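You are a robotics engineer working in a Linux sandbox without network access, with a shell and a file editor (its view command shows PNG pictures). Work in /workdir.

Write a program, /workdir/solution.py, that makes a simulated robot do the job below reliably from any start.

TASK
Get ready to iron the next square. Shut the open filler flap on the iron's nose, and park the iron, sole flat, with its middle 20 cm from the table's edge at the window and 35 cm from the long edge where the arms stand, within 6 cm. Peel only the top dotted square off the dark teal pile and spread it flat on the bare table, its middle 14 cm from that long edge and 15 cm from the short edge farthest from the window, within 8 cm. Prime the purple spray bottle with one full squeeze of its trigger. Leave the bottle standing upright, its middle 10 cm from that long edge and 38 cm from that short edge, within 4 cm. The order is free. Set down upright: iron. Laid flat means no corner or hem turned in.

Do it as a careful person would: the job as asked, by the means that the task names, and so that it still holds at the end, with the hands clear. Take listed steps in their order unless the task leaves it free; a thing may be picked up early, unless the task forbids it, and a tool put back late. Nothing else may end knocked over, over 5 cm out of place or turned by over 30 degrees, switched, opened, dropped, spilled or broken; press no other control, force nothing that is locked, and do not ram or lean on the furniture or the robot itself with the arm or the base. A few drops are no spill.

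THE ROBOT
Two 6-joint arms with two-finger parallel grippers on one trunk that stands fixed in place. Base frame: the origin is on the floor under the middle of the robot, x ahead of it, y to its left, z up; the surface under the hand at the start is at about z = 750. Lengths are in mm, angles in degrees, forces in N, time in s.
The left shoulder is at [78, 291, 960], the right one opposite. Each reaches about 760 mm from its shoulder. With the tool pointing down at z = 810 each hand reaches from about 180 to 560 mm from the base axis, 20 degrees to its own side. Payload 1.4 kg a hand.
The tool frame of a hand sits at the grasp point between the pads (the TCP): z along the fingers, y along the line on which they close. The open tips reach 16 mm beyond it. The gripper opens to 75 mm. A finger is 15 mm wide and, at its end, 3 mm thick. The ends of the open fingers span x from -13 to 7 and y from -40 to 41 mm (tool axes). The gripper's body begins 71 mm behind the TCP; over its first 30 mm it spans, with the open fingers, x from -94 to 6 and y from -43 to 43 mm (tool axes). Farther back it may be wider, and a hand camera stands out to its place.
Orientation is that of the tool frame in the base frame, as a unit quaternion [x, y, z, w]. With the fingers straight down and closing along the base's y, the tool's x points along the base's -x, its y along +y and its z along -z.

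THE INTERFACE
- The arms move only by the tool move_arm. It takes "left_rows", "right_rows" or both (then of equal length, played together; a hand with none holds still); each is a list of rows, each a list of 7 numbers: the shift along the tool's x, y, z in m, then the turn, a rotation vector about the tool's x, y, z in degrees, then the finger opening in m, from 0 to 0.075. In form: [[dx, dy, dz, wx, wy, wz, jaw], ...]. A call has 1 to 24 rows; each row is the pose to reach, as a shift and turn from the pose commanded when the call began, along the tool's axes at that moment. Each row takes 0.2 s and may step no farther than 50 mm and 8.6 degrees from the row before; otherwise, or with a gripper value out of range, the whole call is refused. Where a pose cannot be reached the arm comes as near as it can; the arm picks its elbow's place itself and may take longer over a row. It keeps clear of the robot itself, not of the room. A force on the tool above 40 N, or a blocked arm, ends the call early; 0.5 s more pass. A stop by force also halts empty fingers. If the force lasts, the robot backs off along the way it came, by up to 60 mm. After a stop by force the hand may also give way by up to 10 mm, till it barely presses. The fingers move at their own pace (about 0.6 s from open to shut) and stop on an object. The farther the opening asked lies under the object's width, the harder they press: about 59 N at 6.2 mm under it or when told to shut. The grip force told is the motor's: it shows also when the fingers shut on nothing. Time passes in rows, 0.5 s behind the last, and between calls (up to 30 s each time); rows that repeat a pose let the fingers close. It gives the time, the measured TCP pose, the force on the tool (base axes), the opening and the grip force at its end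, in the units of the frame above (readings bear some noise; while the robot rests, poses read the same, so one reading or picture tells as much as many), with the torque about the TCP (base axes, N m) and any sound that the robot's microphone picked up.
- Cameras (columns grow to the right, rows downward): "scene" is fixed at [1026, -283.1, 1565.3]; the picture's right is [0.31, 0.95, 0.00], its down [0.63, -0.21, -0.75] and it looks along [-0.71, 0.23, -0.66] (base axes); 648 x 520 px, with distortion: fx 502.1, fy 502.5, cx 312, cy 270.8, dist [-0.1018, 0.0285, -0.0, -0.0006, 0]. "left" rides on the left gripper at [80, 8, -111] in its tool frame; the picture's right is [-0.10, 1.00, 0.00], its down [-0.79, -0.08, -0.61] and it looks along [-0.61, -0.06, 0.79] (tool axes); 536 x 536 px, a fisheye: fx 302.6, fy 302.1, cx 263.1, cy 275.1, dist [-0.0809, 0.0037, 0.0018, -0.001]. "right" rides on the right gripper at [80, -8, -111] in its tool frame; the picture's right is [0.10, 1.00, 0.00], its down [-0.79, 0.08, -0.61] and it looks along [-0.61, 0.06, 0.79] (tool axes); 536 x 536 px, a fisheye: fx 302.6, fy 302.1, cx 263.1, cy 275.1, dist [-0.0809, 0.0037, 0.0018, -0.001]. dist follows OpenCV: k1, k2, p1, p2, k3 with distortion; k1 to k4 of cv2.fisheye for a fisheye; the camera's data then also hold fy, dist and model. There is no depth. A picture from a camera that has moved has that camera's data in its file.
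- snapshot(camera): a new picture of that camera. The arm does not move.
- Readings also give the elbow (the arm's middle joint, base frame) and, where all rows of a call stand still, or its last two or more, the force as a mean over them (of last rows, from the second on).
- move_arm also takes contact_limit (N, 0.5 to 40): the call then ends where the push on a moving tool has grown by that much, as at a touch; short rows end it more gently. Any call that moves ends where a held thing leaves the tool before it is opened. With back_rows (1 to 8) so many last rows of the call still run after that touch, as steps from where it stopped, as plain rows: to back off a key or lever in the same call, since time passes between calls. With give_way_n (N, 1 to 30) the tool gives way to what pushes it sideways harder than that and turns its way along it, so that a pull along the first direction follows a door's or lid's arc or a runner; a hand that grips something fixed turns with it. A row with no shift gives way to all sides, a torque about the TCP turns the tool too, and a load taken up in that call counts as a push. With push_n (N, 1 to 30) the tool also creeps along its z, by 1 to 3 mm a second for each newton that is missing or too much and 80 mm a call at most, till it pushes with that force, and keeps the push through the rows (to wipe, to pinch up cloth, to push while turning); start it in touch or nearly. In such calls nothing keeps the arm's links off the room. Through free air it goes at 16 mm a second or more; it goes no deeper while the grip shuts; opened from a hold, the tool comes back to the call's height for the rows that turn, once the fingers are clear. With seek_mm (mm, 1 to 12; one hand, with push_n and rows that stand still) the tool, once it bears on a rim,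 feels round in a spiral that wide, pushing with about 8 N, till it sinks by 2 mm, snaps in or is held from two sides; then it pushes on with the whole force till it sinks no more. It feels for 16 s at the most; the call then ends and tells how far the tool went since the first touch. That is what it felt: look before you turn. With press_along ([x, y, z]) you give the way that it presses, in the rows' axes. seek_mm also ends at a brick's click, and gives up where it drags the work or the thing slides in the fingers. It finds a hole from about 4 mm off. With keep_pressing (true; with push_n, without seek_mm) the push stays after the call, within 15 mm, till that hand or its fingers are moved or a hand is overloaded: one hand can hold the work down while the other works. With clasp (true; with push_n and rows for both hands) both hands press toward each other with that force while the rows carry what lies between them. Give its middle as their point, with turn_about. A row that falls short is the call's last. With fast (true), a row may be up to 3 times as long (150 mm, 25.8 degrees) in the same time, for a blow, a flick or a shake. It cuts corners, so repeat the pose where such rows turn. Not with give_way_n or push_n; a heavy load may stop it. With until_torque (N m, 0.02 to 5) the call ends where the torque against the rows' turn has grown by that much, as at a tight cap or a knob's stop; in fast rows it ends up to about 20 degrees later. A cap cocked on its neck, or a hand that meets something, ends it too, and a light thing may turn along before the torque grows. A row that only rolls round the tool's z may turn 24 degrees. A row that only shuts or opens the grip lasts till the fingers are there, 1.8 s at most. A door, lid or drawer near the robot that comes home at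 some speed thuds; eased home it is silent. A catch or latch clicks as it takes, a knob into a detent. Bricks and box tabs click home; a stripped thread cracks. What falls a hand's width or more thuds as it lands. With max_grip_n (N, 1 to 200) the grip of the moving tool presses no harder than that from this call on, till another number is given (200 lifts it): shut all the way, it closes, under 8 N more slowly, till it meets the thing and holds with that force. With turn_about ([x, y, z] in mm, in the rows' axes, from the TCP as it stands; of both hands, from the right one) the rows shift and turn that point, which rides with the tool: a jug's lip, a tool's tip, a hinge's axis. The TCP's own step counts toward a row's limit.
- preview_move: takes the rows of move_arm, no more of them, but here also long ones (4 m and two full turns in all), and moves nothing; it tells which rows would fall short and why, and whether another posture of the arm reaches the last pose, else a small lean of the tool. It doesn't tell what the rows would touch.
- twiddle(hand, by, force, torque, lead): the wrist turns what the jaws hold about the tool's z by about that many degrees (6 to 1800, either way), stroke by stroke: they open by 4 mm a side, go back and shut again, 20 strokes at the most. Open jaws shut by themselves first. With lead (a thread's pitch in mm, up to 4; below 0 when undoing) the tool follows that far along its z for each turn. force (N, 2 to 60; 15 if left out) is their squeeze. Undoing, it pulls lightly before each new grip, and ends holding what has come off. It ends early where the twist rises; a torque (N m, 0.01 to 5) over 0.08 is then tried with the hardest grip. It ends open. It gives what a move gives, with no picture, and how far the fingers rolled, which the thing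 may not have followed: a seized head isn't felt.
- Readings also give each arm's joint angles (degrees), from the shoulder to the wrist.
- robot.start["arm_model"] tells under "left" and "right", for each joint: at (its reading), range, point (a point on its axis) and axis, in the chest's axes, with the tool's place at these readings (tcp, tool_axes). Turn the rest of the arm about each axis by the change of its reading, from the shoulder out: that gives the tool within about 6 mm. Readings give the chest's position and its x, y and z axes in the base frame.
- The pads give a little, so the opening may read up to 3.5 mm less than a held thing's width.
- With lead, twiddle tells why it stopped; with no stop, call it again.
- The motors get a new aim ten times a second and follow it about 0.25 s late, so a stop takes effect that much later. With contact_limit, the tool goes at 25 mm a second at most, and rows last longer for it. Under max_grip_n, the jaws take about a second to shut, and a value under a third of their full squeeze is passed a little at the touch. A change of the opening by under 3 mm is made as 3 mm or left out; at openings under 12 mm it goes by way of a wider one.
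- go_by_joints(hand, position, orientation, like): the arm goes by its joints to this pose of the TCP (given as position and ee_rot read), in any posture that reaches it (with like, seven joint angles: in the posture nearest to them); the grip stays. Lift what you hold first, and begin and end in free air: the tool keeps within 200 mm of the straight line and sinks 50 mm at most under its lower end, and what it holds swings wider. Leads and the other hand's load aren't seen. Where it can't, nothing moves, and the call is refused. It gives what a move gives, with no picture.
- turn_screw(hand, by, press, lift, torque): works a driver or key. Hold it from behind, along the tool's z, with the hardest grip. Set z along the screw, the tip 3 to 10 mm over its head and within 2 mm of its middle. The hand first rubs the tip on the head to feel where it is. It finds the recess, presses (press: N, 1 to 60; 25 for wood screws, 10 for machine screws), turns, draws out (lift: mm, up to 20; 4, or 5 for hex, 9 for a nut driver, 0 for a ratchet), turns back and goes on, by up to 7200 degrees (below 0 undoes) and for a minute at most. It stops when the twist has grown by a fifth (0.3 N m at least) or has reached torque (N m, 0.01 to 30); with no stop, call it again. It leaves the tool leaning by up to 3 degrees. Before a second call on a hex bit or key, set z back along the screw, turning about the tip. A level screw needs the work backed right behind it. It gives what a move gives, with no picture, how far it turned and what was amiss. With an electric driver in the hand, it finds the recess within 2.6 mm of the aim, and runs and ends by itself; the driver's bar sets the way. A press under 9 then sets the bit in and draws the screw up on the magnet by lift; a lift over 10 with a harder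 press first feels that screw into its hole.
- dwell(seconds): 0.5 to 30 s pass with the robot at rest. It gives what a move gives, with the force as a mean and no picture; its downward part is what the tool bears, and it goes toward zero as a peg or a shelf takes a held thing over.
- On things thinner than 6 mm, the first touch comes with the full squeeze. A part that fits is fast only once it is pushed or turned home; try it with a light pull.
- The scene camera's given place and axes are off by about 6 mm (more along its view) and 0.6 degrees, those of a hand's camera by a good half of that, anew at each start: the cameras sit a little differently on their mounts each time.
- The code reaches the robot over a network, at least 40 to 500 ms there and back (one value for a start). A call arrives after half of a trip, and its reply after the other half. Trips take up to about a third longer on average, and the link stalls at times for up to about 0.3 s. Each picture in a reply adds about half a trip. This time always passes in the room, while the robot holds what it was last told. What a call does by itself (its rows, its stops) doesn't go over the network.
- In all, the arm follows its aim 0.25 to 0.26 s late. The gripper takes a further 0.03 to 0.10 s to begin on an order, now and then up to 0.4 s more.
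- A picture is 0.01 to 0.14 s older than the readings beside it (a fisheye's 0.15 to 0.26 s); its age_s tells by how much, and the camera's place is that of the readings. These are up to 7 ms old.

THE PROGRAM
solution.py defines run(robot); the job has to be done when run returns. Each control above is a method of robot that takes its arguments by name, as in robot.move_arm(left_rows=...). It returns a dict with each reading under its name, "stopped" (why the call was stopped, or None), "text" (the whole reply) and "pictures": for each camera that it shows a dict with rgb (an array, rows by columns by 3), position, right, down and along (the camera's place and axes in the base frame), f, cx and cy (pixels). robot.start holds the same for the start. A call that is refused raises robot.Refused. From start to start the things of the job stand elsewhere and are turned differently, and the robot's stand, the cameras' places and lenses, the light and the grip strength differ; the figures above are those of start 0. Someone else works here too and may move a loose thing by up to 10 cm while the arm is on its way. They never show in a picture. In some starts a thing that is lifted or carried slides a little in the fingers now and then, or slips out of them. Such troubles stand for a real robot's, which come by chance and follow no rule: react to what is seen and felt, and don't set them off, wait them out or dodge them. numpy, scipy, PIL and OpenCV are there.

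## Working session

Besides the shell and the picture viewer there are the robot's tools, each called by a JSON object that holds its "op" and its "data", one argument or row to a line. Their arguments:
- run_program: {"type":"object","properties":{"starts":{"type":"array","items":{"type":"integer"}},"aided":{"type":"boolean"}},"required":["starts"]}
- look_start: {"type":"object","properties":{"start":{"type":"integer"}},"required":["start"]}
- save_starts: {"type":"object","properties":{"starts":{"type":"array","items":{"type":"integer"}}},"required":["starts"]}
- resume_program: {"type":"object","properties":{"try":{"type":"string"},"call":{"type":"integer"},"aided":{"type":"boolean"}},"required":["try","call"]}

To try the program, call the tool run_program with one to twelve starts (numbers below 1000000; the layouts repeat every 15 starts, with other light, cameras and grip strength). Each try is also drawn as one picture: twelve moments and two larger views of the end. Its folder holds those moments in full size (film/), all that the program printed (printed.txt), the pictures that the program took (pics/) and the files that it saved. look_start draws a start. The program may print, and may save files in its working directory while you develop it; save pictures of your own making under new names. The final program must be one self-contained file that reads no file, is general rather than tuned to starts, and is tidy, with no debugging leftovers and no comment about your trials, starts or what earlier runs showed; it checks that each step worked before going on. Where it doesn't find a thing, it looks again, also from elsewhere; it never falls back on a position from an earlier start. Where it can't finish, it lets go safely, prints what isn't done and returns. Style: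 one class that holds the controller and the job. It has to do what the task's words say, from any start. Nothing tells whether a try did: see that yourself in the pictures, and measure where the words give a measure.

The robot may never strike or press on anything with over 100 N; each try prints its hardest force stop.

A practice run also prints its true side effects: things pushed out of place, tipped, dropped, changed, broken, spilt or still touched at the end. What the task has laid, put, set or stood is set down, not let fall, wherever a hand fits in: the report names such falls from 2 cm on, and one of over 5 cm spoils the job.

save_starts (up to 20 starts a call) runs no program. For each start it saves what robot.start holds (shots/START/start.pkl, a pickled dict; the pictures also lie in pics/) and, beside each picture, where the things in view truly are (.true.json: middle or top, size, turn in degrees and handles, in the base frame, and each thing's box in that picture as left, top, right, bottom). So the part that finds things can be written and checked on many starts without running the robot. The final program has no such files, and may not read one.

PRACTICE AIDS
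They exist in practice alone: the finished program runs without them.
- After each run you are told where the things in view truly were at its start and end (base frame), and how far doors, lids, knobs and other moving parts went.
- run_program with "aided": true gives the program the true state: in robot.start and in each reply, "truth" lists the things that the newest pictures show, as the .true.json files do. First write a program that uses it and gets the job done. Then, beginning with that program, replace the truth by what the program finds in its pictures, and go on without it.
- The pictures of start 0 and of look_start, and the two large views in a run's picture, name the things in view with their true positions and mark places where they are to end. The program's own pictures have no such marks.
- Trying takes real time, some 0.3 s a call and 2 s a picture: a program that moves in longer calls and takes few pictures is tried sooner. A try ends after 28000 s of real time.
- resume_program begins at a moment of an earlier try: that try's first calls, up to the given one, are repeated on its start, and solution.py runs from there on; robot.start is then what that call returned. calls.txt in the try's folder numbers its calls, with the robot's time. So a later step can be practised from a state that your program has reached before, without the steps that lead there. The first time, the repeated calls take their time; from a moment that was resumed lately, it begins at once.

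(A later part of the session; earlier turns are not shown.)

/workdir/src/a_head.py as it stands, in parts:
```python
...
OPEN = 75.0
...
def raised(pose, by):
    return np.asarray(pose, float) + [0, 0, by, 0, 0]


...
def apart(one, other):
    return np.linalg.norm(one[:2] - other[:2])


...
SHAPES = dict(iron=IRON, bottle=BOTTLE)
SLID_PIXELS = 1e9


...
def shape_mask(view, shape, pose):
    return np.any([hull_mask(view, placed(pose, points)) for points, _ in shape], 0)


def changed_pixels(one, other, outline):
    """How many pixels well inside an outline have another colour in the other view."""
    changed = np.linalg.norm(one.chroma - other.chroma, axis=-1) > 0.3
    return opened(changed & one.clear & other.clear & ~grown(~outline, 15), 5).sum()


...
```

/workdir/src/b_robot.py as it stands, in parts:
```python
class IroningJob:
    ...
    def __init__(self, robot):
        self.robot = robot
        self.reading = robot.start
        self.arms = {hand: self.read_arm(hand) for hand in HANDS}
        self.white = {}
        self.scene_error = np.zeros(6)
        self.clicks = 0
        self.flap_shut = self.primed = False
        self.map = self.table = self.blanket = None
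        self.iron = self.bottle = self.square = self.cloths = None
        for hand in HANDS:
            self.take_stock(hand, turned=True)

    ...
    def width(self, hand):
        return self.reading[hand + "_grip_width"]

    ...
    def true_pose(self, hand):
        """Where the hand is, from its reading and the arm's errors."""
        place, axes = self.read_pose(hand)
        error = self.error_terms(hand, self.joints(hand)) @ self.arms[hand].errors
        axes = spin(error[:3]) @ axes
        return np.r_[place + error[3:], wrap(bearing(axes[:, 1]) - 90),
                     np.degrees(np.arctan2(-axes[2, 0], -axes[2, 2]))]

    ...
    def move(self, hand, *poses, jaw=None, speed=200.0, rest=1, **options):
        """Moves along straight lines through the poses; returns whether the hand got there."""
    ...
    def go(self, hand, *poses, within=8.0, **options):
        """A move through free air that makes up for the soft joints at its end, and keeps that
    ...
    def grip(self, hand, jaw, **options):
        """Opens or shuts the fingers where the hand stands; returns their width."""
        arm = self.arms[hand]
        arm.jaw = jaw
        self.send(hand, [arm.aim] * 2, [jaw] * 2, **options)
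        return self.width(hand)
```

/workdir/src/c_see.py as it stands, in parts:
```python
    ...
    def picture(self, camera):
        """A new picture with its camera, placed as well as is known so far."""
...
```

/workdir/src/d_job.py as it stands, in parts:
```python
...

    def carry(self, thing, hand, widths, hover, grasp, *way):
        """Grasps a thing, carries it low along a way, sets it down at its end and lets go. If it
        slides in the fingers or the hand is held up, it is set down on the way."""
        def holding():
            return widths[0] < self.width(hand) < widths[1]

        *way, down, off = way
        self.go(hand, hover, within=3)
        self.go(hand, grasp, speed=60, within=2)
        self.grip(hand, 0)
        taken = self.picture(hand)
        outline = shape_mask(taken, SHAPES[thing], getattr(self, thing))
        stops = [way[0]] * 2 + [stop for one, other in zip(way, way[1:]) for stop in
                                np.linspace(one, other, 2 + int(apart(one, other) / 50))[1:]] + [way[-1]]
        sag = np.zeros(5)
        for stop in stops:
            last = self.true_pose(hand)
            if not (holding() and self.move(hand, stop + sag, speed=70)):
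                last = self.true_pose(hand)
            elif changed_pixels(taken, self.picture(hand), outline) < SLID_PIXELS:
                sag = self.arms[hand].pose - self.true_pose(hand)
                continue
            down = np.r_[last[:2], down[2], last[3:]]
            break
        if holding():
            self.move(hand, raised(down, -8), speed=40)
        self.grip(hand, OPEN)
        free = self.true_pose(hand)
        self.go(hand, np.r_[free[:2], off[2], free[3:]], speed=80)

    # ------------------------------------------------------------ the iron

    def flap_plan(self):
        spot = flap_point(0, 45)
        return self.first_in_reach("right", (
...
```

```bash
cd /workdir && cat src/c_see.py; cat dev/spy.py; cat dev/x3.py; cat dev/x4.py; cat dev/build.sh; cat dev/t25.py
```

```text
    # ------------------------------------------------------------ seeing

    def picture(self, camera):
        """A new picture with its camera, placed as well as is known so far."""
        data = self.robot.snapshot(camera=camera)["pictures"][camera]
        view = SimpleNamespace(
            camera=camera, rgb=np.asarray(data["rgb"]), read_place=np.array(data["position"], float),
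            read_axes=Rotation.from_matrix(np.c_[data["right"], data["down"], data["along"]]).as_matrix(),
            focal=np.array([data["f"], data.get("fy", data["f"])]), centre=np.array([data["cx"], data["cy"]]),
            dist=np.r_[data.get("dist", []), np.zeros(5)], fisheye=data.get("model") == "fisheye")
        if camera == "scene":
            view.pivot = view.read_place
            set_error(view, self.scene_error)
        else:
            view.pivot, view.tool = self.read_pose(camera)
            view.terms = self.error_terms(camera, self.joints(camera), view.read_place)
            set_error(view, view.terms @ self.arms[camera].errors)
        if camera not in self.white:
            self.white[camera] = table_white(view)
        read_colours(view, self.white[camera], self.arms_in(view))
        return view

    def arms_in(self, view):
        """The pixels that the arms may cover; a camera's own hand is told by its darkness."""
        covered = np.zeros(view.rgb.shape[:2], bool)
        ball = rings((30, 30, -42), (52, 52, 0), (30, 30, 42))
        for hand in HANDS:
            if hand != view.camera:
                tcp, _, _, points = self.chain(hand, self.joints(hand))
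                links = np.r_[points[[1, 2, 3, 5]], [(tcp + points[5]) / 2]]
                for one, other in zip(links, links[1:]):
                    if min((one - view.place) @ view.axes[:, 2], (other - view.place) @ view.axes[:, 2]) > 60:
                        covered |= hull_mask(view, np.r_[one + ball, other + ball])
        return covered

    def hide_things(self, view):
        """Marks where the iron and the bottle hide the table's plane."""
        for pose, shape in ((self.iron, IRON + OPEN_FLAP), (self.bottle, BOTTLE)):
            if pose is not None:
                hidden = hull_mask(view, placed(pose, np.concatenate([points for points, _ in shape])))
                view.flat &= ~grown(hidden, 15)
                view.teal[grown(hidden, 7) & (view.teal < 0)] = 0

    def learn(self, hand, terms, spread, change, left):
        """Updates an arm's errors from a finding on terms @ errors: how far it moved from what
        was expected, and what is left of its spread."""
        arm = self.arms[hand]
        gain = arm.spread @ terms.T @ np.linalg.inv(spread)
        arm.errors = arm.errors + gain @ change
        arm.spread = arm.spread - gain @ (spread - left) @ gain.T

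    def register(self, view, scales=(3, 2, 2, 1.2, 1.2)):
        """Lines a hand camera's view up with the map, and learns from it."""
        arm = self.arms[view.camera]
        expected = view.terms @ arm.errors
        spread = view.terms @ arm.spread @ view.terms.T + np.diag(VIEW_SPREAD ** 2)
        left = line_up([view], expected, spread, self.map, scales)
        self.learn(view.camera, view.terms, spread, view.error - expected, left)

    def look(self, camera):
        """A new picture, lined up with the map."""
        view = self.picture(camera)
        self.hide_things(view)
        if camera != "scene":
            self.register(view)
        return view

    def learn_mount(self, hand, views):
        """Finds how the camera sits on the hand from where it sees the open fingers."""
        view, image = SimpleNamespace(**vars(views[0])), np.median([v.peak for v in views], 0)
        for side in (-1, 1):
            apex = view.pivot + view.tool @ (FINGER_APEX * [1, side, 1])
            terms, mount = np.zeros((2, 18)), view.terms * (np.arange(18) >= 12)
            set_error(view, np.zeros(6))
            guess, arm = project(view, apex), self.arms[hand]
            for k in range(12, 18):
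                set_error(view, mount[:, k] * ARM_SPREAD[k])
                terms[:, k] = (project(view, apex) - guess) / ARM_SPREAD[k]
            found = finger_apex(image, guess)
            spread = terms @ arm.spread @ terms.T + 0.7 ** 2 * np.eye(2)
            if found is not None:
                miss = found - guess - terms @ arm.errors
                if miss @ np.linalg.solve(spread, miss) < 16:
                    self.learn(hand, terms, spread, miss, np.zeros((2, 2)))

    def make_map(self, scene, views):
        """Lines up the first pictures, and finds the arms' errors, the iron and the bottle."""
        for hand in HANDS:
            self.learn_mount(hand, [view for view in views if view.camera == hand])
        everything = [scene] + views
        terms = np.zeros((len(everything), 6, 42))
        terms[0, :, 36:] = np.eye(6)
        for k, view in enumerate(views, 1):
            first = 18 * HANDS.index(view.camera)
            terms[k, :, first:first + 18] = view.terms
        terms = terms.reshape(-1, 42)
        arms = [self.arms[hand] for hand in HANDS]
        expected = terms @ np.r_[arms[0].errors, arms[1].errors, np.zeros(6)]
        spread = (terms @ block_diag(arms[0].spread, arms[1].spread, np.diag(SCENE_SPREAD ** 2)) @ terms.T
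                  + np.diag(np.tile(VIEW_SPREAD, len(everything)) ** 2))
        layers = [from_above(scene)]
        for view in views:
            search_turn(view, merged(layers))
            line_up([view], np.zeros(6), np.diag([0.05] * 3 + [6.0] * 3) ** 2, merged(layers), (3, 3, 2, 2))
            layers.append(from_above(view))
        self.blanket = blanket_in(merged(layers)[0])
        self.iron, self.bottle = self.find_iron(everything), self.find_bottle(everything)
        for view in everything:
            self.hide_things(view)
        line_up(everything, expected, spread, scales=(4, 4, 3, 3, 2, 2, 1.2, 1.2, 1.2))
        self.map, self.scene_error = merged([from_above(view) for view in everything]), scene.error
        for view in views:
            self.register(view, (1.2, 1.2))
        self.table, self.blanket = self.find_table(everything), blanket_in(self.map[0])

    def find_table(self, views):
        """The pose of the table's corner between the edge at the arms and the far short edge."""
        def edge(profile):
            """Where the bright table ends, going along a profile, and how clearly."""
            steps = np.nan_to_num(profile[:-4] - profile[4:]).clip(-0.2, 0.2).sum(1)
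            return np.argmax(blur(steps, 1.0)) + 2, steps.max()

        best = (-np.inf,)
        xs, ys = np.arange(60, 800, 2.0), np.arange(-100, 800, 2.0)
        plane = np.stack(np.meshgrid(xs, ys, [TABLE_Z], indexing="ij"), -1)[:, :, 0]
        heading = 0.0
        for span in (12.0, 2.0):
            for turn in heading + np.linspace(-span, span, 9):
                points = plane @ about_z(turn).T
                bright = np.array([seen_at(v, v.level * (v.fits["white"] >= 0) + 1, points) - 1 for v in views])
                bright[bright < 0] = np.nan
                near = edge(np.concatenate(bright[:, 170::-1, 100:], 1))
                side = edge(np.concatenate(bright[:, 80:, 200:], 0).T)
                if near[1] + side[1] > best[0]:
                    best = (near[1] + side[1], turn, xs[170 - near[0]], ys[200 + side[0]])
            heading = best[1]
        return np.r_[about_z(heading) @ [best[2], best[3], TABLE_Z], heading]

    def goal(self, distances):
        """The place on the table at these distances from its two edges."""
        return placed(self.table, [distances[0], -distances[1], 0])

    def find_iron(self, views):
        """The likeliest pose of the iron, a white body of its shape over the blanket, or None."""
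        edge = cv2.findContours(self.blanket.astype(np.uint8), cv2.RETR_LIST, cv2.CHAIN_APPROX_NONE)[0][0]
        for view in views:
            behind = cv2.fillPoly(np.zeros_like(view.level), [project(
                view, GRID[edge[:, 0, 1], edge[:, 0, 0]]).astype(np.int32)], 1)
            view.fits["iron"] = np.minimum(view.fits["white"], behind)
        votes = [sum(seen_at(view, view.fits["iron"], GRID + [0, 0, height]) for view in views)
                 for height in (25, 50, 100)]
        guesses = []
        for heading in range(-180, 180, 15):
            score = 0
            for vote, (points, _) in zip(votes, (IRON[0], IRON[0], IRON[4])):
                cells = (placed([0, 0, 0, heading], points)[:, 1::-1] / CELL + 45).astype(np.int32)
                stamp = cv2.fillConvexPoly(np.zeros((91, 91), np.float32), cv2.convexHull(cells), 1)
                score = score + cv2.filter2D(vote, -1, stamp, borderType=cv2.BORDER_CONSTANT)
            cell = np.unravel_index(np.argmax(score), score.shape)
            guesses.append((score[cell], np.r_[GRID[cell], heading]))
        guesses = [pose for _, pose in sorted(guesses, key=lambda guess: -guess[0])[:4]]
        guesses += [pose + [0, 0, 0, 180] for pose in guesses[:2]]
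        shape = IRON if self.flap_shut else IRON + OPEN_FLAP
        pose = fit_pose(views, shape, [fit_pose(views, shape, guesses, 12, 60)], 8)
        pose = fit_pose(views, shape + IRON_MARKS, [pose, self.iron], 5)
        score, area = shape_fit(views, shape, pose)
        return pose if area > 1500 and score > 0.3 * area else None

    def find_bottle(self, views):
        """The likeliest pose of the bottle, an upright purple body, or None. Its height is fitted
        too, which takes up what is left of the error of a camera close by."""
        votes = sum(np.maximum(seen_at(view, view.fits["purple"], GRID + [0, 0, height]), -0.3)
                    for view in views for height in range(50, 160, 20))
        cell = np.unravel_index(np.argmax(blur(votes, 3)), votes.shape)
        around = [np.r_[GRID[cell][:2] + shift, TABLE_Z, heading]
                  for shift in product(range(-36, 37, 18), repeat=2) for heading in range(-180, 180, 45)]
        guesses = [self.bottle]
        for some in (views, [view for view in views if view.camera == "scene"]):
            around.sort(key=lambda guess: -shape_fit(some, BOTTLE, guess)[0])
            guesses.append(fit_pose(some, BOTTLE, around[:5], 10, 60))
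        pose = fit_pose(views, BOTTLE, guesses, 8, 80)
        pose = fit_pose(views, BOTTLE, [pose, pose + [0, 0, 0, 180]], 8, 150, free=range(4))
        pose = fit_pose(views, BOTTLE, [pose], 3, free=range(4))
        score, area = shape_fit(views, BOTTLE, pose)
        return pose if score > max(200, 0.14 * area) and abs(pose[2] - TABLE_Z) < 25 else None

    def find_square(self, views):
        """The pose of the top square, or None. Of the dark teal patches on the bare table it is
        the one nearest its goal; on the pile, or partly so, its edges nearest the goal tell it."""
        teal = sum(seen_at(view, view.teal, GRID) * (2 if view.camera == "scene" else 1) for view in views)
        goal = self.goal(SQUARE_GOAL)
        self.cloths = sorted((cells | filled(cells) & (np.abs(teal) < 0.1)
                              for cells in patches(opened((teal > 0) & ~self.blanket, 3), 15000)),
                             key=lambda cells: apart(GRID[cells].mean(0), goal))
        if not self.cloths:
            return None
        frame = np.r_[goal, edge_heading(self.cloths[0])]
        cells = (GRID[self.cloths[0]] - goal) @ about_z(frame[3]) * [1, 1, 0]
        low, high = np.percentile(cells, (0.5, 99.5), axis=0)
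        half = np.minimum((high - low) / 2, SQUARE_HALF)
        return np.r_[placed(frame, np.where(low + high > 0, low + half, high - half)), frame[3]]

# ---------------- dev only
import pickle, time, traceback
np.set_printoptions(precision=1, suppress=True, linewidth=220)
class Spy:
    def __init__(s, robot):
        s.r=robot; s.start=robot.start; s.Refused=robot.Refused; s.log=[('start',{},dict(robot.start))]; s.f=open('notes.txt','w'); s.truth={}; s.n=0; s.job=None; s.keep(robot.start)
    def note(s,*a):
        print(*a,file=s.f); s.f.flush()
    def keep(s,res):
        new={}
        for t in res.get('truth') or []: new.setdefault(t['name'],[]).append(t)
        s.truth.update(new)
    def brief(s,res):
        o=[]
        for t in res.get('truth') or []:
            n=t['name']
            if n in('iron','small spray bottle'): o.append(f"{n[-6:]} {[int(x) for x in t['centre']]} h{int(wrap(t['yaw']+180))} tilt{t['tilt']}")
            elif 'now' in t and (abs(t['now'])>0.4 or 'flap' in n): o.append(f"{n[-7:]} {t['now']}")
            elif n=='top dotted square': o.append(f"top {[int(x) for x in t['centre']]} z{t['top_z']} open{t['lies_open']}")
        return '; '.join(o)
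    def __getattr__(s,name):
        def call(**kw):
            res=getattr(s.r,name)(**kw); s.n+=1; s.log.append((name,kw,dict(res))); s.keep(res)
            if name=='snapshot': s.note(f'#{s.n} pic',kw['camera'],s.brief(res))
            elif name in('move_arm','dwell'):
                h='left' if 'left_rows' in kw else 'right'
                extra=[l for l in res['text'].split('\n') if l and not l.startswith(('left_','right_','chest','time','truth','left joints','right joints'))]
                j=s.job; keep=j.reading; j.reading=res; tp=j.true_pose(h); j.reading=keep
                s.note(f"#{s.n} t{res['time']:.0f} {h[0]} n{len(kw.get(h+'_rows',[]))}",tp,'miss',(tp-j.arms[h].pose)[:5].round(),'F',np.round(res[h+'_force']),'w',res[h+'_grip_width'],round(res[h+'_grasp_force']),{k:v for k,v in kw.items() if 'rows' not in k and k!='press_along'} or '',' '.join(x for x in extra if not x.startswith('stops so'))[:200])
            return res
        return call
    def save(s): pickle.dump(s.log,open('log.pkl','wb'))
def traced(job,spy,names):
    for name in names:
        def wrapf(f,name=name):
            def g(*a,**k):
                if not name.startswith('find'): spy.note('>>',name,*[x for x in a if isinstance(x,(str,int,float))])
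                try: r=f(*a,**k)
                except Exception as e: spy.note('!!',name,repr(e)); raise
                spy.note('<<',name,r if not isinstance(r,list) else '',*([[int(c.sum()*9) for c in job.cloths]] if name=='find_square' else [job.corner_gaps()] if name=='square_spread' else [])); return r
            g.__name__=name
            return g
        if hasattr(job,name): setattr(job,name,wrapf(getattr(job,name)))
def dev_run(robot,body):
    spy=Spy(robot); job=IroningJob(spy); spy.job=job
    traced(job,spy,'survey find_iron find_bottle find_table shut_flap park_iron place_bottle prime_bottle spread_square pinch smooth_out square_spread look_round find_square let_go'.split())
    global changed_pixels
    cp=changed_pixels
    def changed_pixels(*a):
        n=cp(*a); spy.note('changed',n); return n
    try: body(job,spy)
    except Exception: spy.note(traceback.format_exc())
    finally: spy.save()
def run(robot):
    dev_run(robot,lambda j,spy:j.run())
def run(robot):
    def body(j,spy):
        j.survey()
        j.attempt("left", j.place_bottle); j.attempt("right", j.shut_flap); j.attempt("right", j.park_iron); j.attempt("right", j.prime_bottle)
        j.attempt("left", j.look_round)
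    dev_run(robot,body)
#!/bin/bash
# dev/build.sh [dev extras]: src/*.py + extras -> solution.py
cd /workdir; cat src/*.py "$@" > solution.py; python3 -m py_compile solution.py
import re,glob,numpy as np,sys
for d in [x for a in sys.argv[2:] for x in sorted(glob.glob('runs/'+a))]:
    o=[]
    for l in open(d+'/notes.txt'):
        m=re.match(r'#(\d+) t\d+ (\w) n(\d+) \[(.*?)\] miss \[(.*?)\] F \[(.*?)\] w ([\d.]+) (\d+)',l)
        if not m or m[2]!=sys.argv[1]: continue
        lo,hi=(18,30) if m[2]=='l' else (24,43)
        if lo<float(m[7])<hi and int(m[8])>30:
            z=float(m[4].split()[2]); z0=z if not o else z0
            o.append(f"{z-z0:.0f}/{float(m[5].split()[2]):.0f}/{float(m[6].split()[2]):.0f}")
        elif o: print(d[5:],' '.join(o)); o=[]
```

```bash
cd /workdir && for r in runs/011_*; do echo $r; grep changed $r/notes.txt | awk '{printf "%s ", $2}'; echo; done; python3 dev/t25.py l 'runs/011_*' | cut -c1-400; python3 dev/t25.py r 'runs/011_*' | cut -c1-400; ls runs/011_start19
```

```text
runs/011_start19
0 0 0 1088 1081 1097 0 0 42 172 164 156 156 154 157 158 158 162 162 
runs/011_start20
0 0 0 0 0 0 27 27 27 22 34 86 61 75 75 87 87 78 
runs/011_start22
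0 0 0 0 0 0 0 0 766 746 739 744 892 897 899 896 887 898 883 
runs/011_start23
0 0 0 0 0 0 0 0 0 0 0 0 980 1422 1472 1438 1485 1476 1482 
runs/011_start25
0 0 0 0 0 0 0 0 0 0 0 0 111 111 111 112 112 112 
runs/011_start29
0 0 0 0 0 0 0 0 0 63 74 75 74 75 75 75 
calls.txt
film
film.png
log.pkl
notes.txt
pics
printed.txt
solution.py
```

```bash
cd /workdir && python3 dev/t25.py l '011_*' | cut -c1-400; python3 dev/t25.py r '011_*' | cut -c1-400; grep -n -B12 -A12 "changed 1088" runs/011_start19/notes.txt | cut -c1-260; grep -n -B10 -A6 "changed 766" runs/011_start22/notes.txt | cut -c1-260;  grep -n -B10 -A16 "changed 980" runs/011_start23/notes.txt | cut -c1-260
```

```text
011_start19 0/-1/0 4/-12/-8 22/-8/-8 14/-10/-2 18/-9/-6 19/-6/-3 17/-6/-3 5/11/10
011_start20 0/0/0 7/-7/-6 12/-9/-8 15/-8/-5 15/-7/-2 15/-6/-4 15/-5/-4 -1/7/7
011_start22 0/-0/1 6/-8/-6 14/-8/-6 14/-9/-4 16/-6/-4 15/-6/-4 14/-6/-4 -1/7/6
011_start23 0/-0/1 4/-9/-7 14/-9/-6 13/-11/-4 16/-9/-5 14/-8/-3 14/-8/-4 -1/7/6
011_start25 0/0/1 2/-10/-8 15/-7/-7 12/-8/-5 12/-8/-2 13/-7/-3 -1/9/7
011_start29 0/-0/1 1/-12/-7 15/-11/-8 14/-11/-7 14/-10/-4 13/-10/-4 13/-10/-3 -1/8/8
011_start19 0/-0/2 3/-19/-9 17/-23/-12 19/-26/-11 24/-24/-10 21/-24/-9 21/-24/-10 22/-24/-11 19/-27/-9 20/-29/-11 17/-33/-12 19/-36/-11 18/-39/-12 20/-41/-10 0/7/4
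011_start20 0/-0/1 4/-17/-10 18/-21/-12 24/-18/-10 22/-17/-10 23/-16/-10 19/-19/-11 20/-20/-9 19/-22/-11 18/-26/-11 17/-30/-10 19/-32/-10 20/-34/-12 1/8/4
011_start22 0/-0/1 5/-17/-9 13/-25/-13 26/-21/-10 23/-19/-9 23/-17/-10 20/-19/-10 20/-20/-11 21/-20/-10 19/-23/-11 21/-23/-11 17/-28/-11 19/-30/-11 20/-32/-12 3/10/6
011_start23 0/-0/3 5/-16/-10 17/-20/-12 24/-16/-10 20/-17/-10 21/-17/-12 21/-16/-11 21/-16/-11 18/-19/-10 17/-22/-11 18/-26/-11 17/-29/-11 16/-34/-11 17/-38/-10 5/12/8
011_start25 0/0/2 5/-16/-12 18/-18/-12 24/-15/-8 22/-14/-10 19/-16/-11 21/-16/-11 21/-16/-11 18/-19/-10 18/-21/-10 17/-25/-11 17/-29/-11 17/-33/-10 16/-38/-10 -2/5/4
011_start29 0/-0/0 3/-17/-10 17/-21/-11 14/-27/-11 22/-25/-10 24/-22/-10 22/-20/-10 17/-24/-11 16/-28/-12 18/-31/-9 18/-34/-8 -0/7/3
27-#20 pic left er flap 78.6; iron [391, -203, 813] h84 tilt0; top [566, 157, 755] z759.0 open1.0; bottle [336, 70, 862] h-158 tilt0
28-#21 t33 l n3 [335.   79.7 957.4  22.5   9.4] miss [ -4.   3. -12.   0.  -1.] F [-2.  2. -8.] w 23.8 51  
29-#22 pic left er flap 78.6; iron [391, -203, 813] h84 tilt0; top [566, 157, 755] z759.0 open1.0; bottle [331, 75, 866] h-158 tilt1
30-changed 0
31-#23 t34 l n2 [339.9  76.4 974.7  22.5  10.7] miss [-2.  4. -8.  0.  0.] F [-3.  4. -8.] w 23.8 52  
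32-#24 pic left er flap 78.6; iron [391, -203, 813] h84 tilt0; top [566, 157, 755] z759.0 open1.0; bottle [339, 71, 883] h-158 tilt1
33-changed 0
34-#25 t35 l n4 [327.  108.3 967.2  12.4   9.4] miss [ -1.   3. -10.   0.  -1.] F [ 7. -6. -2.] w 23.8 51  
35-#26 pic left er flap 78.6; iron [391, -203, 813] h84 tilt0; top [566, 157, 755] z759.0 open1.0; bottle [323, 104, 876] h-168 tilt1
36-changed 0
37-#27 t37 l n4 [312.1 142.6 971.5   1.9   9.5] miss [-1.  3. -9. -0. -1.] F [ 3. -3. -6.] w 23.8 51  
38-#28 pic left er flap 78.6; iron [391, -203, 813] h84 tilt0; top [566, 157, 755] z759.0 open1.0; bottle [309, 141, 874] h-179 tilt1
39:changed 1088
40-#29 t38 l n4 [299.6 173.  972.   -7.8   9.7] miss [-2.  1. -6.  0. -1.] F [ 6. -4. -3.] w 23.8 51  
41-#30 pic left er flap 78.6; iron [391, -203, 813] h84 tilt0; top [566, 157, 755] z759.0 open1.0; bottle [298, 172, 875] h172 tilt1
42-changed 1081
43-#31 t40 l n2 [299.9 174.9 970.3  -8.1   9.7] miss [-2.  1. -6.  0. -2.] F [ 5. -3. -3.] w 23.8 51  
44-#32 pic left er flap 78.6; iron [391, -203, 813] h84 tilt0; top [566, 157, 755] z759.0 open1.0; bottle [299, 174, 873] h171 tilt1
45-changed 1097
46-#33 t42 l n5 [296.3 178.  958.5  -8.1  10.2] miss [-4.  3. 11. -0.  0.] F [ 2. -1. 10.] w 23.8 51  
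47-#34 t43 l n2 [300.3 175.1 950.9  -8.1  10.8] miss [ 0.  0.  3. -0.  1.] F [ 0. -1.  2.] w 74.8 0  
48-#35 t45 l n6 [ 300.2  174.7 1016.1   -8.2   11.3] miss [-0. -0.  0. -0.  0.] F [-2.  0. -4.] w 74.8 0  
49-#36 pic left er flap 78.6; iron [391, -203, 813] h84 tilt0; top [566, 157, 755] z759.0 open1.0; bottle [298, 175, 862] h171 tilt0
50-#37 pic scene er flap 78.6; iron [391, -203, 813] h84 tilt0; top [566, 157, 755] z759.0 open1.0; bottle [298, 175, 862] h171 tilt0
51-<< find_bottle [301.5 175.9 749.  171. ]
89-#68 t94 r n2 [ 315.6 -180.7  849.7   25.3    9.9] miss [-0.  0. -0.  0.  0.] F [-2.  1.  1.] w 34.6 58  
90-#69 pic right er flap -0.0; iron [342, -166, 813] h26 tilt0; top [516, 207, 755] z759.0 open1.0; bottle [248, 224, 862] h171 tilt0
91-#70 t96 r n3 [ 310.1 -183.4  854.3   25.4    7.9] miss [ -6.  -3. -17.   0.  -2.] F [-3. -1. -9.] w 34.4 58  
92-#71 pic right er flap -0.0; iron [335, -169, 816] h26 tilt2; top [516, 207, 755] z759.0 open1.0; bottle [248, 224, 862] h171 tilt0
93-changed 0
94-#72 t98 r n3 [ 309.3 -184.5  862.4   25.3    7.3] miss [-13.  -8. -25.   0.  -5.] F [ -0.  -0. -13.] w 34.4 58  
95-#73 pic right er flap -0.0; iron [334, -171, 823] h26 tilt3; top [516, 207, 755] z759.0 open1.0; bottle [248, 224, 862] h171 tilt0
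96-changed 0
97-#74 t100 r n5 [ 318.2 -221.5  875.6   20.6   10.1] miss [-10.  -4. -21.  -0.  -5.] F [  4.   2. -10.] w 34.4 58  
98-#75 pic right er flap -0.0; iron [341, -212, 837] h21 tilt3; top [516, 207, 755] z759.0 open1.0; bottle [248, 224, 862] h171 tilt0
99:changed 766
100-#76 t102 r n5 [ 315.  -269.4  872.7   16.7   10.3] miss [-11.  -3. -19.  -0.  -4.] F [ 4.  2. -9.] w 34.4 57  
101-#77 pic right er flap -0.0; iron [339, -261, 835] h17 tilt2; top [516, 207, 755] z759.0 open1.0; bottle [248, 224, 862] h171 tilt0
102-changed 746
103-#78 t104 r n5 [ 315.3 -313.2  872.6   12.7   10.5] miss [-10.  -1. -17.  -0.  -4.] F [ -2.   2. -10.] w 34.4 58  
104-#79 pic right er flap -0.0; iron [340, -306, 835] h13 tilt1; top [516, 207, 755] z759.0 open1.0; bottle [248, 224, 862] h171 tilt0
105-changed 739
103-#78 pic right er flap -0.0; iron [303, -290, 832] h15 tilt1; top [566, 208, 755] z759.0 open1.0; bottle [298, 224, 862] h172 tilt0
104-changed 0
105-#79 t101 r n5 [ 269.1 -347.2  871.2   10.    10.6] miss [-16.   2. -17.   0.  -4.] F [ -3.   2. -12.] w 35.0 52  
106-#80 pic right er flap -0.0; iron [301, -339, 833] h10 tilt1; top [566, 208, 755] z759.0 open1.0; bottle [298, 224, 862] h172 tilt0
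107-changed 0
108-#81 t103 r n5 [ 273.1 -397.3  871.4    5.2   10.2] miss [-13.   3. -16.   0.  -3.] F [ -0.   2. -11.] w 35.0 52  
109-#82 pic right er flap -0.0; iron [305, -391, 833] h5 tilt1; top [566, 208, 755] z759.0 open1.0; bottle [298, 224, 862] h172 tilt0
110-changed 0
111-#83 t105 r n5 [ 272.8 -445.9  871.2    0.2   10.5] miss [-11.   5. -16.   1.  -3.] F [ -2.   2. -11.] w 35.3 52  
112-#84 pic right er flap -0.0; iron [299, -444, 828] h1 tilt3; top [566, 208, 755] z759.0 open1.0; bottle [298, 224, 862] h172 tilt0
113:changed 980
114-#85 t107 r n5 [ 320.  -448.1  868.6   -0.1   10.3] miss [-11.   5. -19.   0.  -2.] F [ -4.   2. -10.] w 35.3 52  
115-#86 pic right er flap -0.0; iron [345, -447, 825] h0 tilt2; top [566, 208, 755] z759.0 open1.0; bottle [298, 224, 862] h172 tilt0
116-changed 1422
117-#87 t109 r n5 [ 368.6 -450.3  867.3    0.     9.9] miss [-11.   3. -22.   1.  -2.] F [ -5.   1. -11.] w 35.3 52  
118-#88 pic right er flap -0.0; iron [394, -449, 823] h0 tilt3; top [566, 208, 755] z759.0 open1.0; bottle [298, 224, 862] h172 tilt0
119-changed 1472
120-#89 t111 r n5 [ 417.7 -449.2  867.9   -0.1    9.6] miss [-11.   2. -26.   0.  -3.] F [ -6.   2. -11.] w 35.3 52  
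121-#90 pic right er flap -0.0; iron [442, -448, 823] h0 tilt3; top [566, 208, 755] z759.0 open1.0; bottle [298, 224, 862] h172 tilt0
122-changed 1438
123-#91 t113 r n5 [ 465.3 -448.9  867.4    0.     9.1] miss [-12.   1. -29.   0.  -4.] F [ -7.   1. -11.] w 35.3 52  
124-#92 pic right er flap -0.0; iron [489, -448, 821] h0 tilt4; top [566, 208, 755] z759.0 open1.0; bottle [298, 224, 862] h172 tilt0
125-changed 1485
126-#93 t115 r n5 [ 515.9 -448.9  866.2   -0.2    9.5] miss [-12.   0. -34.   0.  -4.] F [ -8.   2. -11.] w 35.3 52  
127-#94 pic right er flap -0.0; iron [540, -448, 820] h0 tilt3; top [566, 208, 755] z759.0 open1.0; bottle [298, 224, 862] h172 tilt0
128-changed 1476
129-#95 t116 r n2 [ 515.7 -448.5  867.2   -0.2    9.4] miss [-13.  -0. -38.   0.  -5.] F [ -3.   0. -10.] w 35.3 52  
```

```bash
cd /workdir && python3 - <<'E'
import re
p='src/a_head.py'; s=open(p).read()
s=s.replace("SLID_PIXELS = 1e9\n","SLID_PIXELS = 500    # so many change in a hand's picture when its load slides a few mm\n")
open(p,'w').write(s)
p='src/b_robot.py'; s=open(p).read()
s=s.replace("        self.flap_shut = self.primed = False\n","        self.slides = dict.fromkeys(SHAPES, 0)\n        self.flap_shut = self.primed = False\n")
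open(p,'w').write(s)
p='src/d_job.py'; s=open(p).read()
old=s[s.index("    def carry("):s.index("    # ------------------------------------------------------------ the iron")]
new='''    def carry(self, thing, hand, widths, hover, grasp, *way):
        """Grasps a thing, carries it low along a way, sets it down at its end and lets go. If it
        slides in the fingers or the hand is held up, it is set down on the way; the next grip
        then puts up with a longer slide."""
        def holding():
            return widths[0] < self.width(hand) < widths[1]

        *way, down, off = way
        self.go(hand, hover, within=3)
        self.go(hand, grasp, speed=60, within=2)
        self.grip(hand, 0)
        taken = self.picture(hand)
        outline = shape_mask(taken, SHAPES[thing], getattr(self, thing))
        stops = [way[0]] * 2 + [stop for one, other in zip(way, way[1:]) for stop in
                                np.linspace(one, other, 2 + int(apart(one, other) / 50))[1:]] + [way[-1]]
        sag = np.zeros(5)
        for stop in stops:
            last = self.true_pose(hand)
            if not (holding() and self.move(hand, stop + sag, speed=70)):
                last = self.true_pose(hand)
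            elif changed_pixels(taken, self.picture(hand), outline) > SLID_PIXELS * 2 ** self.slides[thing]:
                self.slides[thing] += 1
            else:
                sag = self.arms[hand].pose - self.true_pose(hand)
                continue
            down = np.r_[last[:2], down[2], last[3:]]
            break
        if holding():
            self.move(hand, raised(down, -8), speed=40)
        self.grip(hand, OPEN)
        free = self.true_pose(hand)
        self.go(hand, np.r_[free[:2], off[2], free[3:]], speed=80)

'''
s=s.replace(old,new); open(p,'w').write(s)
E
dev/build.sh dev/spy.py dev/x3.py && cat dev/brief.py
```

```text
import sys,re,glob
for d in sys.argv[1:]:
    print('==',d); last={}
    for l in open(f'runs/{d}/notes.txt'):
        l=l.rstrip()
        if ' pic ' in l:
            out=[]
            for k,pat in (('iron',r'iron \[.*?tilt\d+'),('bottle',r'bottle \[.*?tilt\d+'),('top',r'top \[.*?open[\d.]+'),('flap',r'flap [-\d.]+')):
                m=re.search(pat,l)
                if m and last.get(k)!=m.group(0): last[k]=m.group(0); out.append(m.group(0))
            if out: print('  ',l.split()[0],'; '.join(out))
        elif l.startswith(('<<','!!')): print(re.sub(r'\s+',' ',l)[:110].replace('find_',''))
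        elif l.startswith('#') and (re.search(r'stopped|reach|left the|slip|thud|fell',l) or 'click' in l): print('  ',re.sub(r'\s+',' ',l)[:220])
        elif not l.startswith(('#','>>')): print(l[:200])
```

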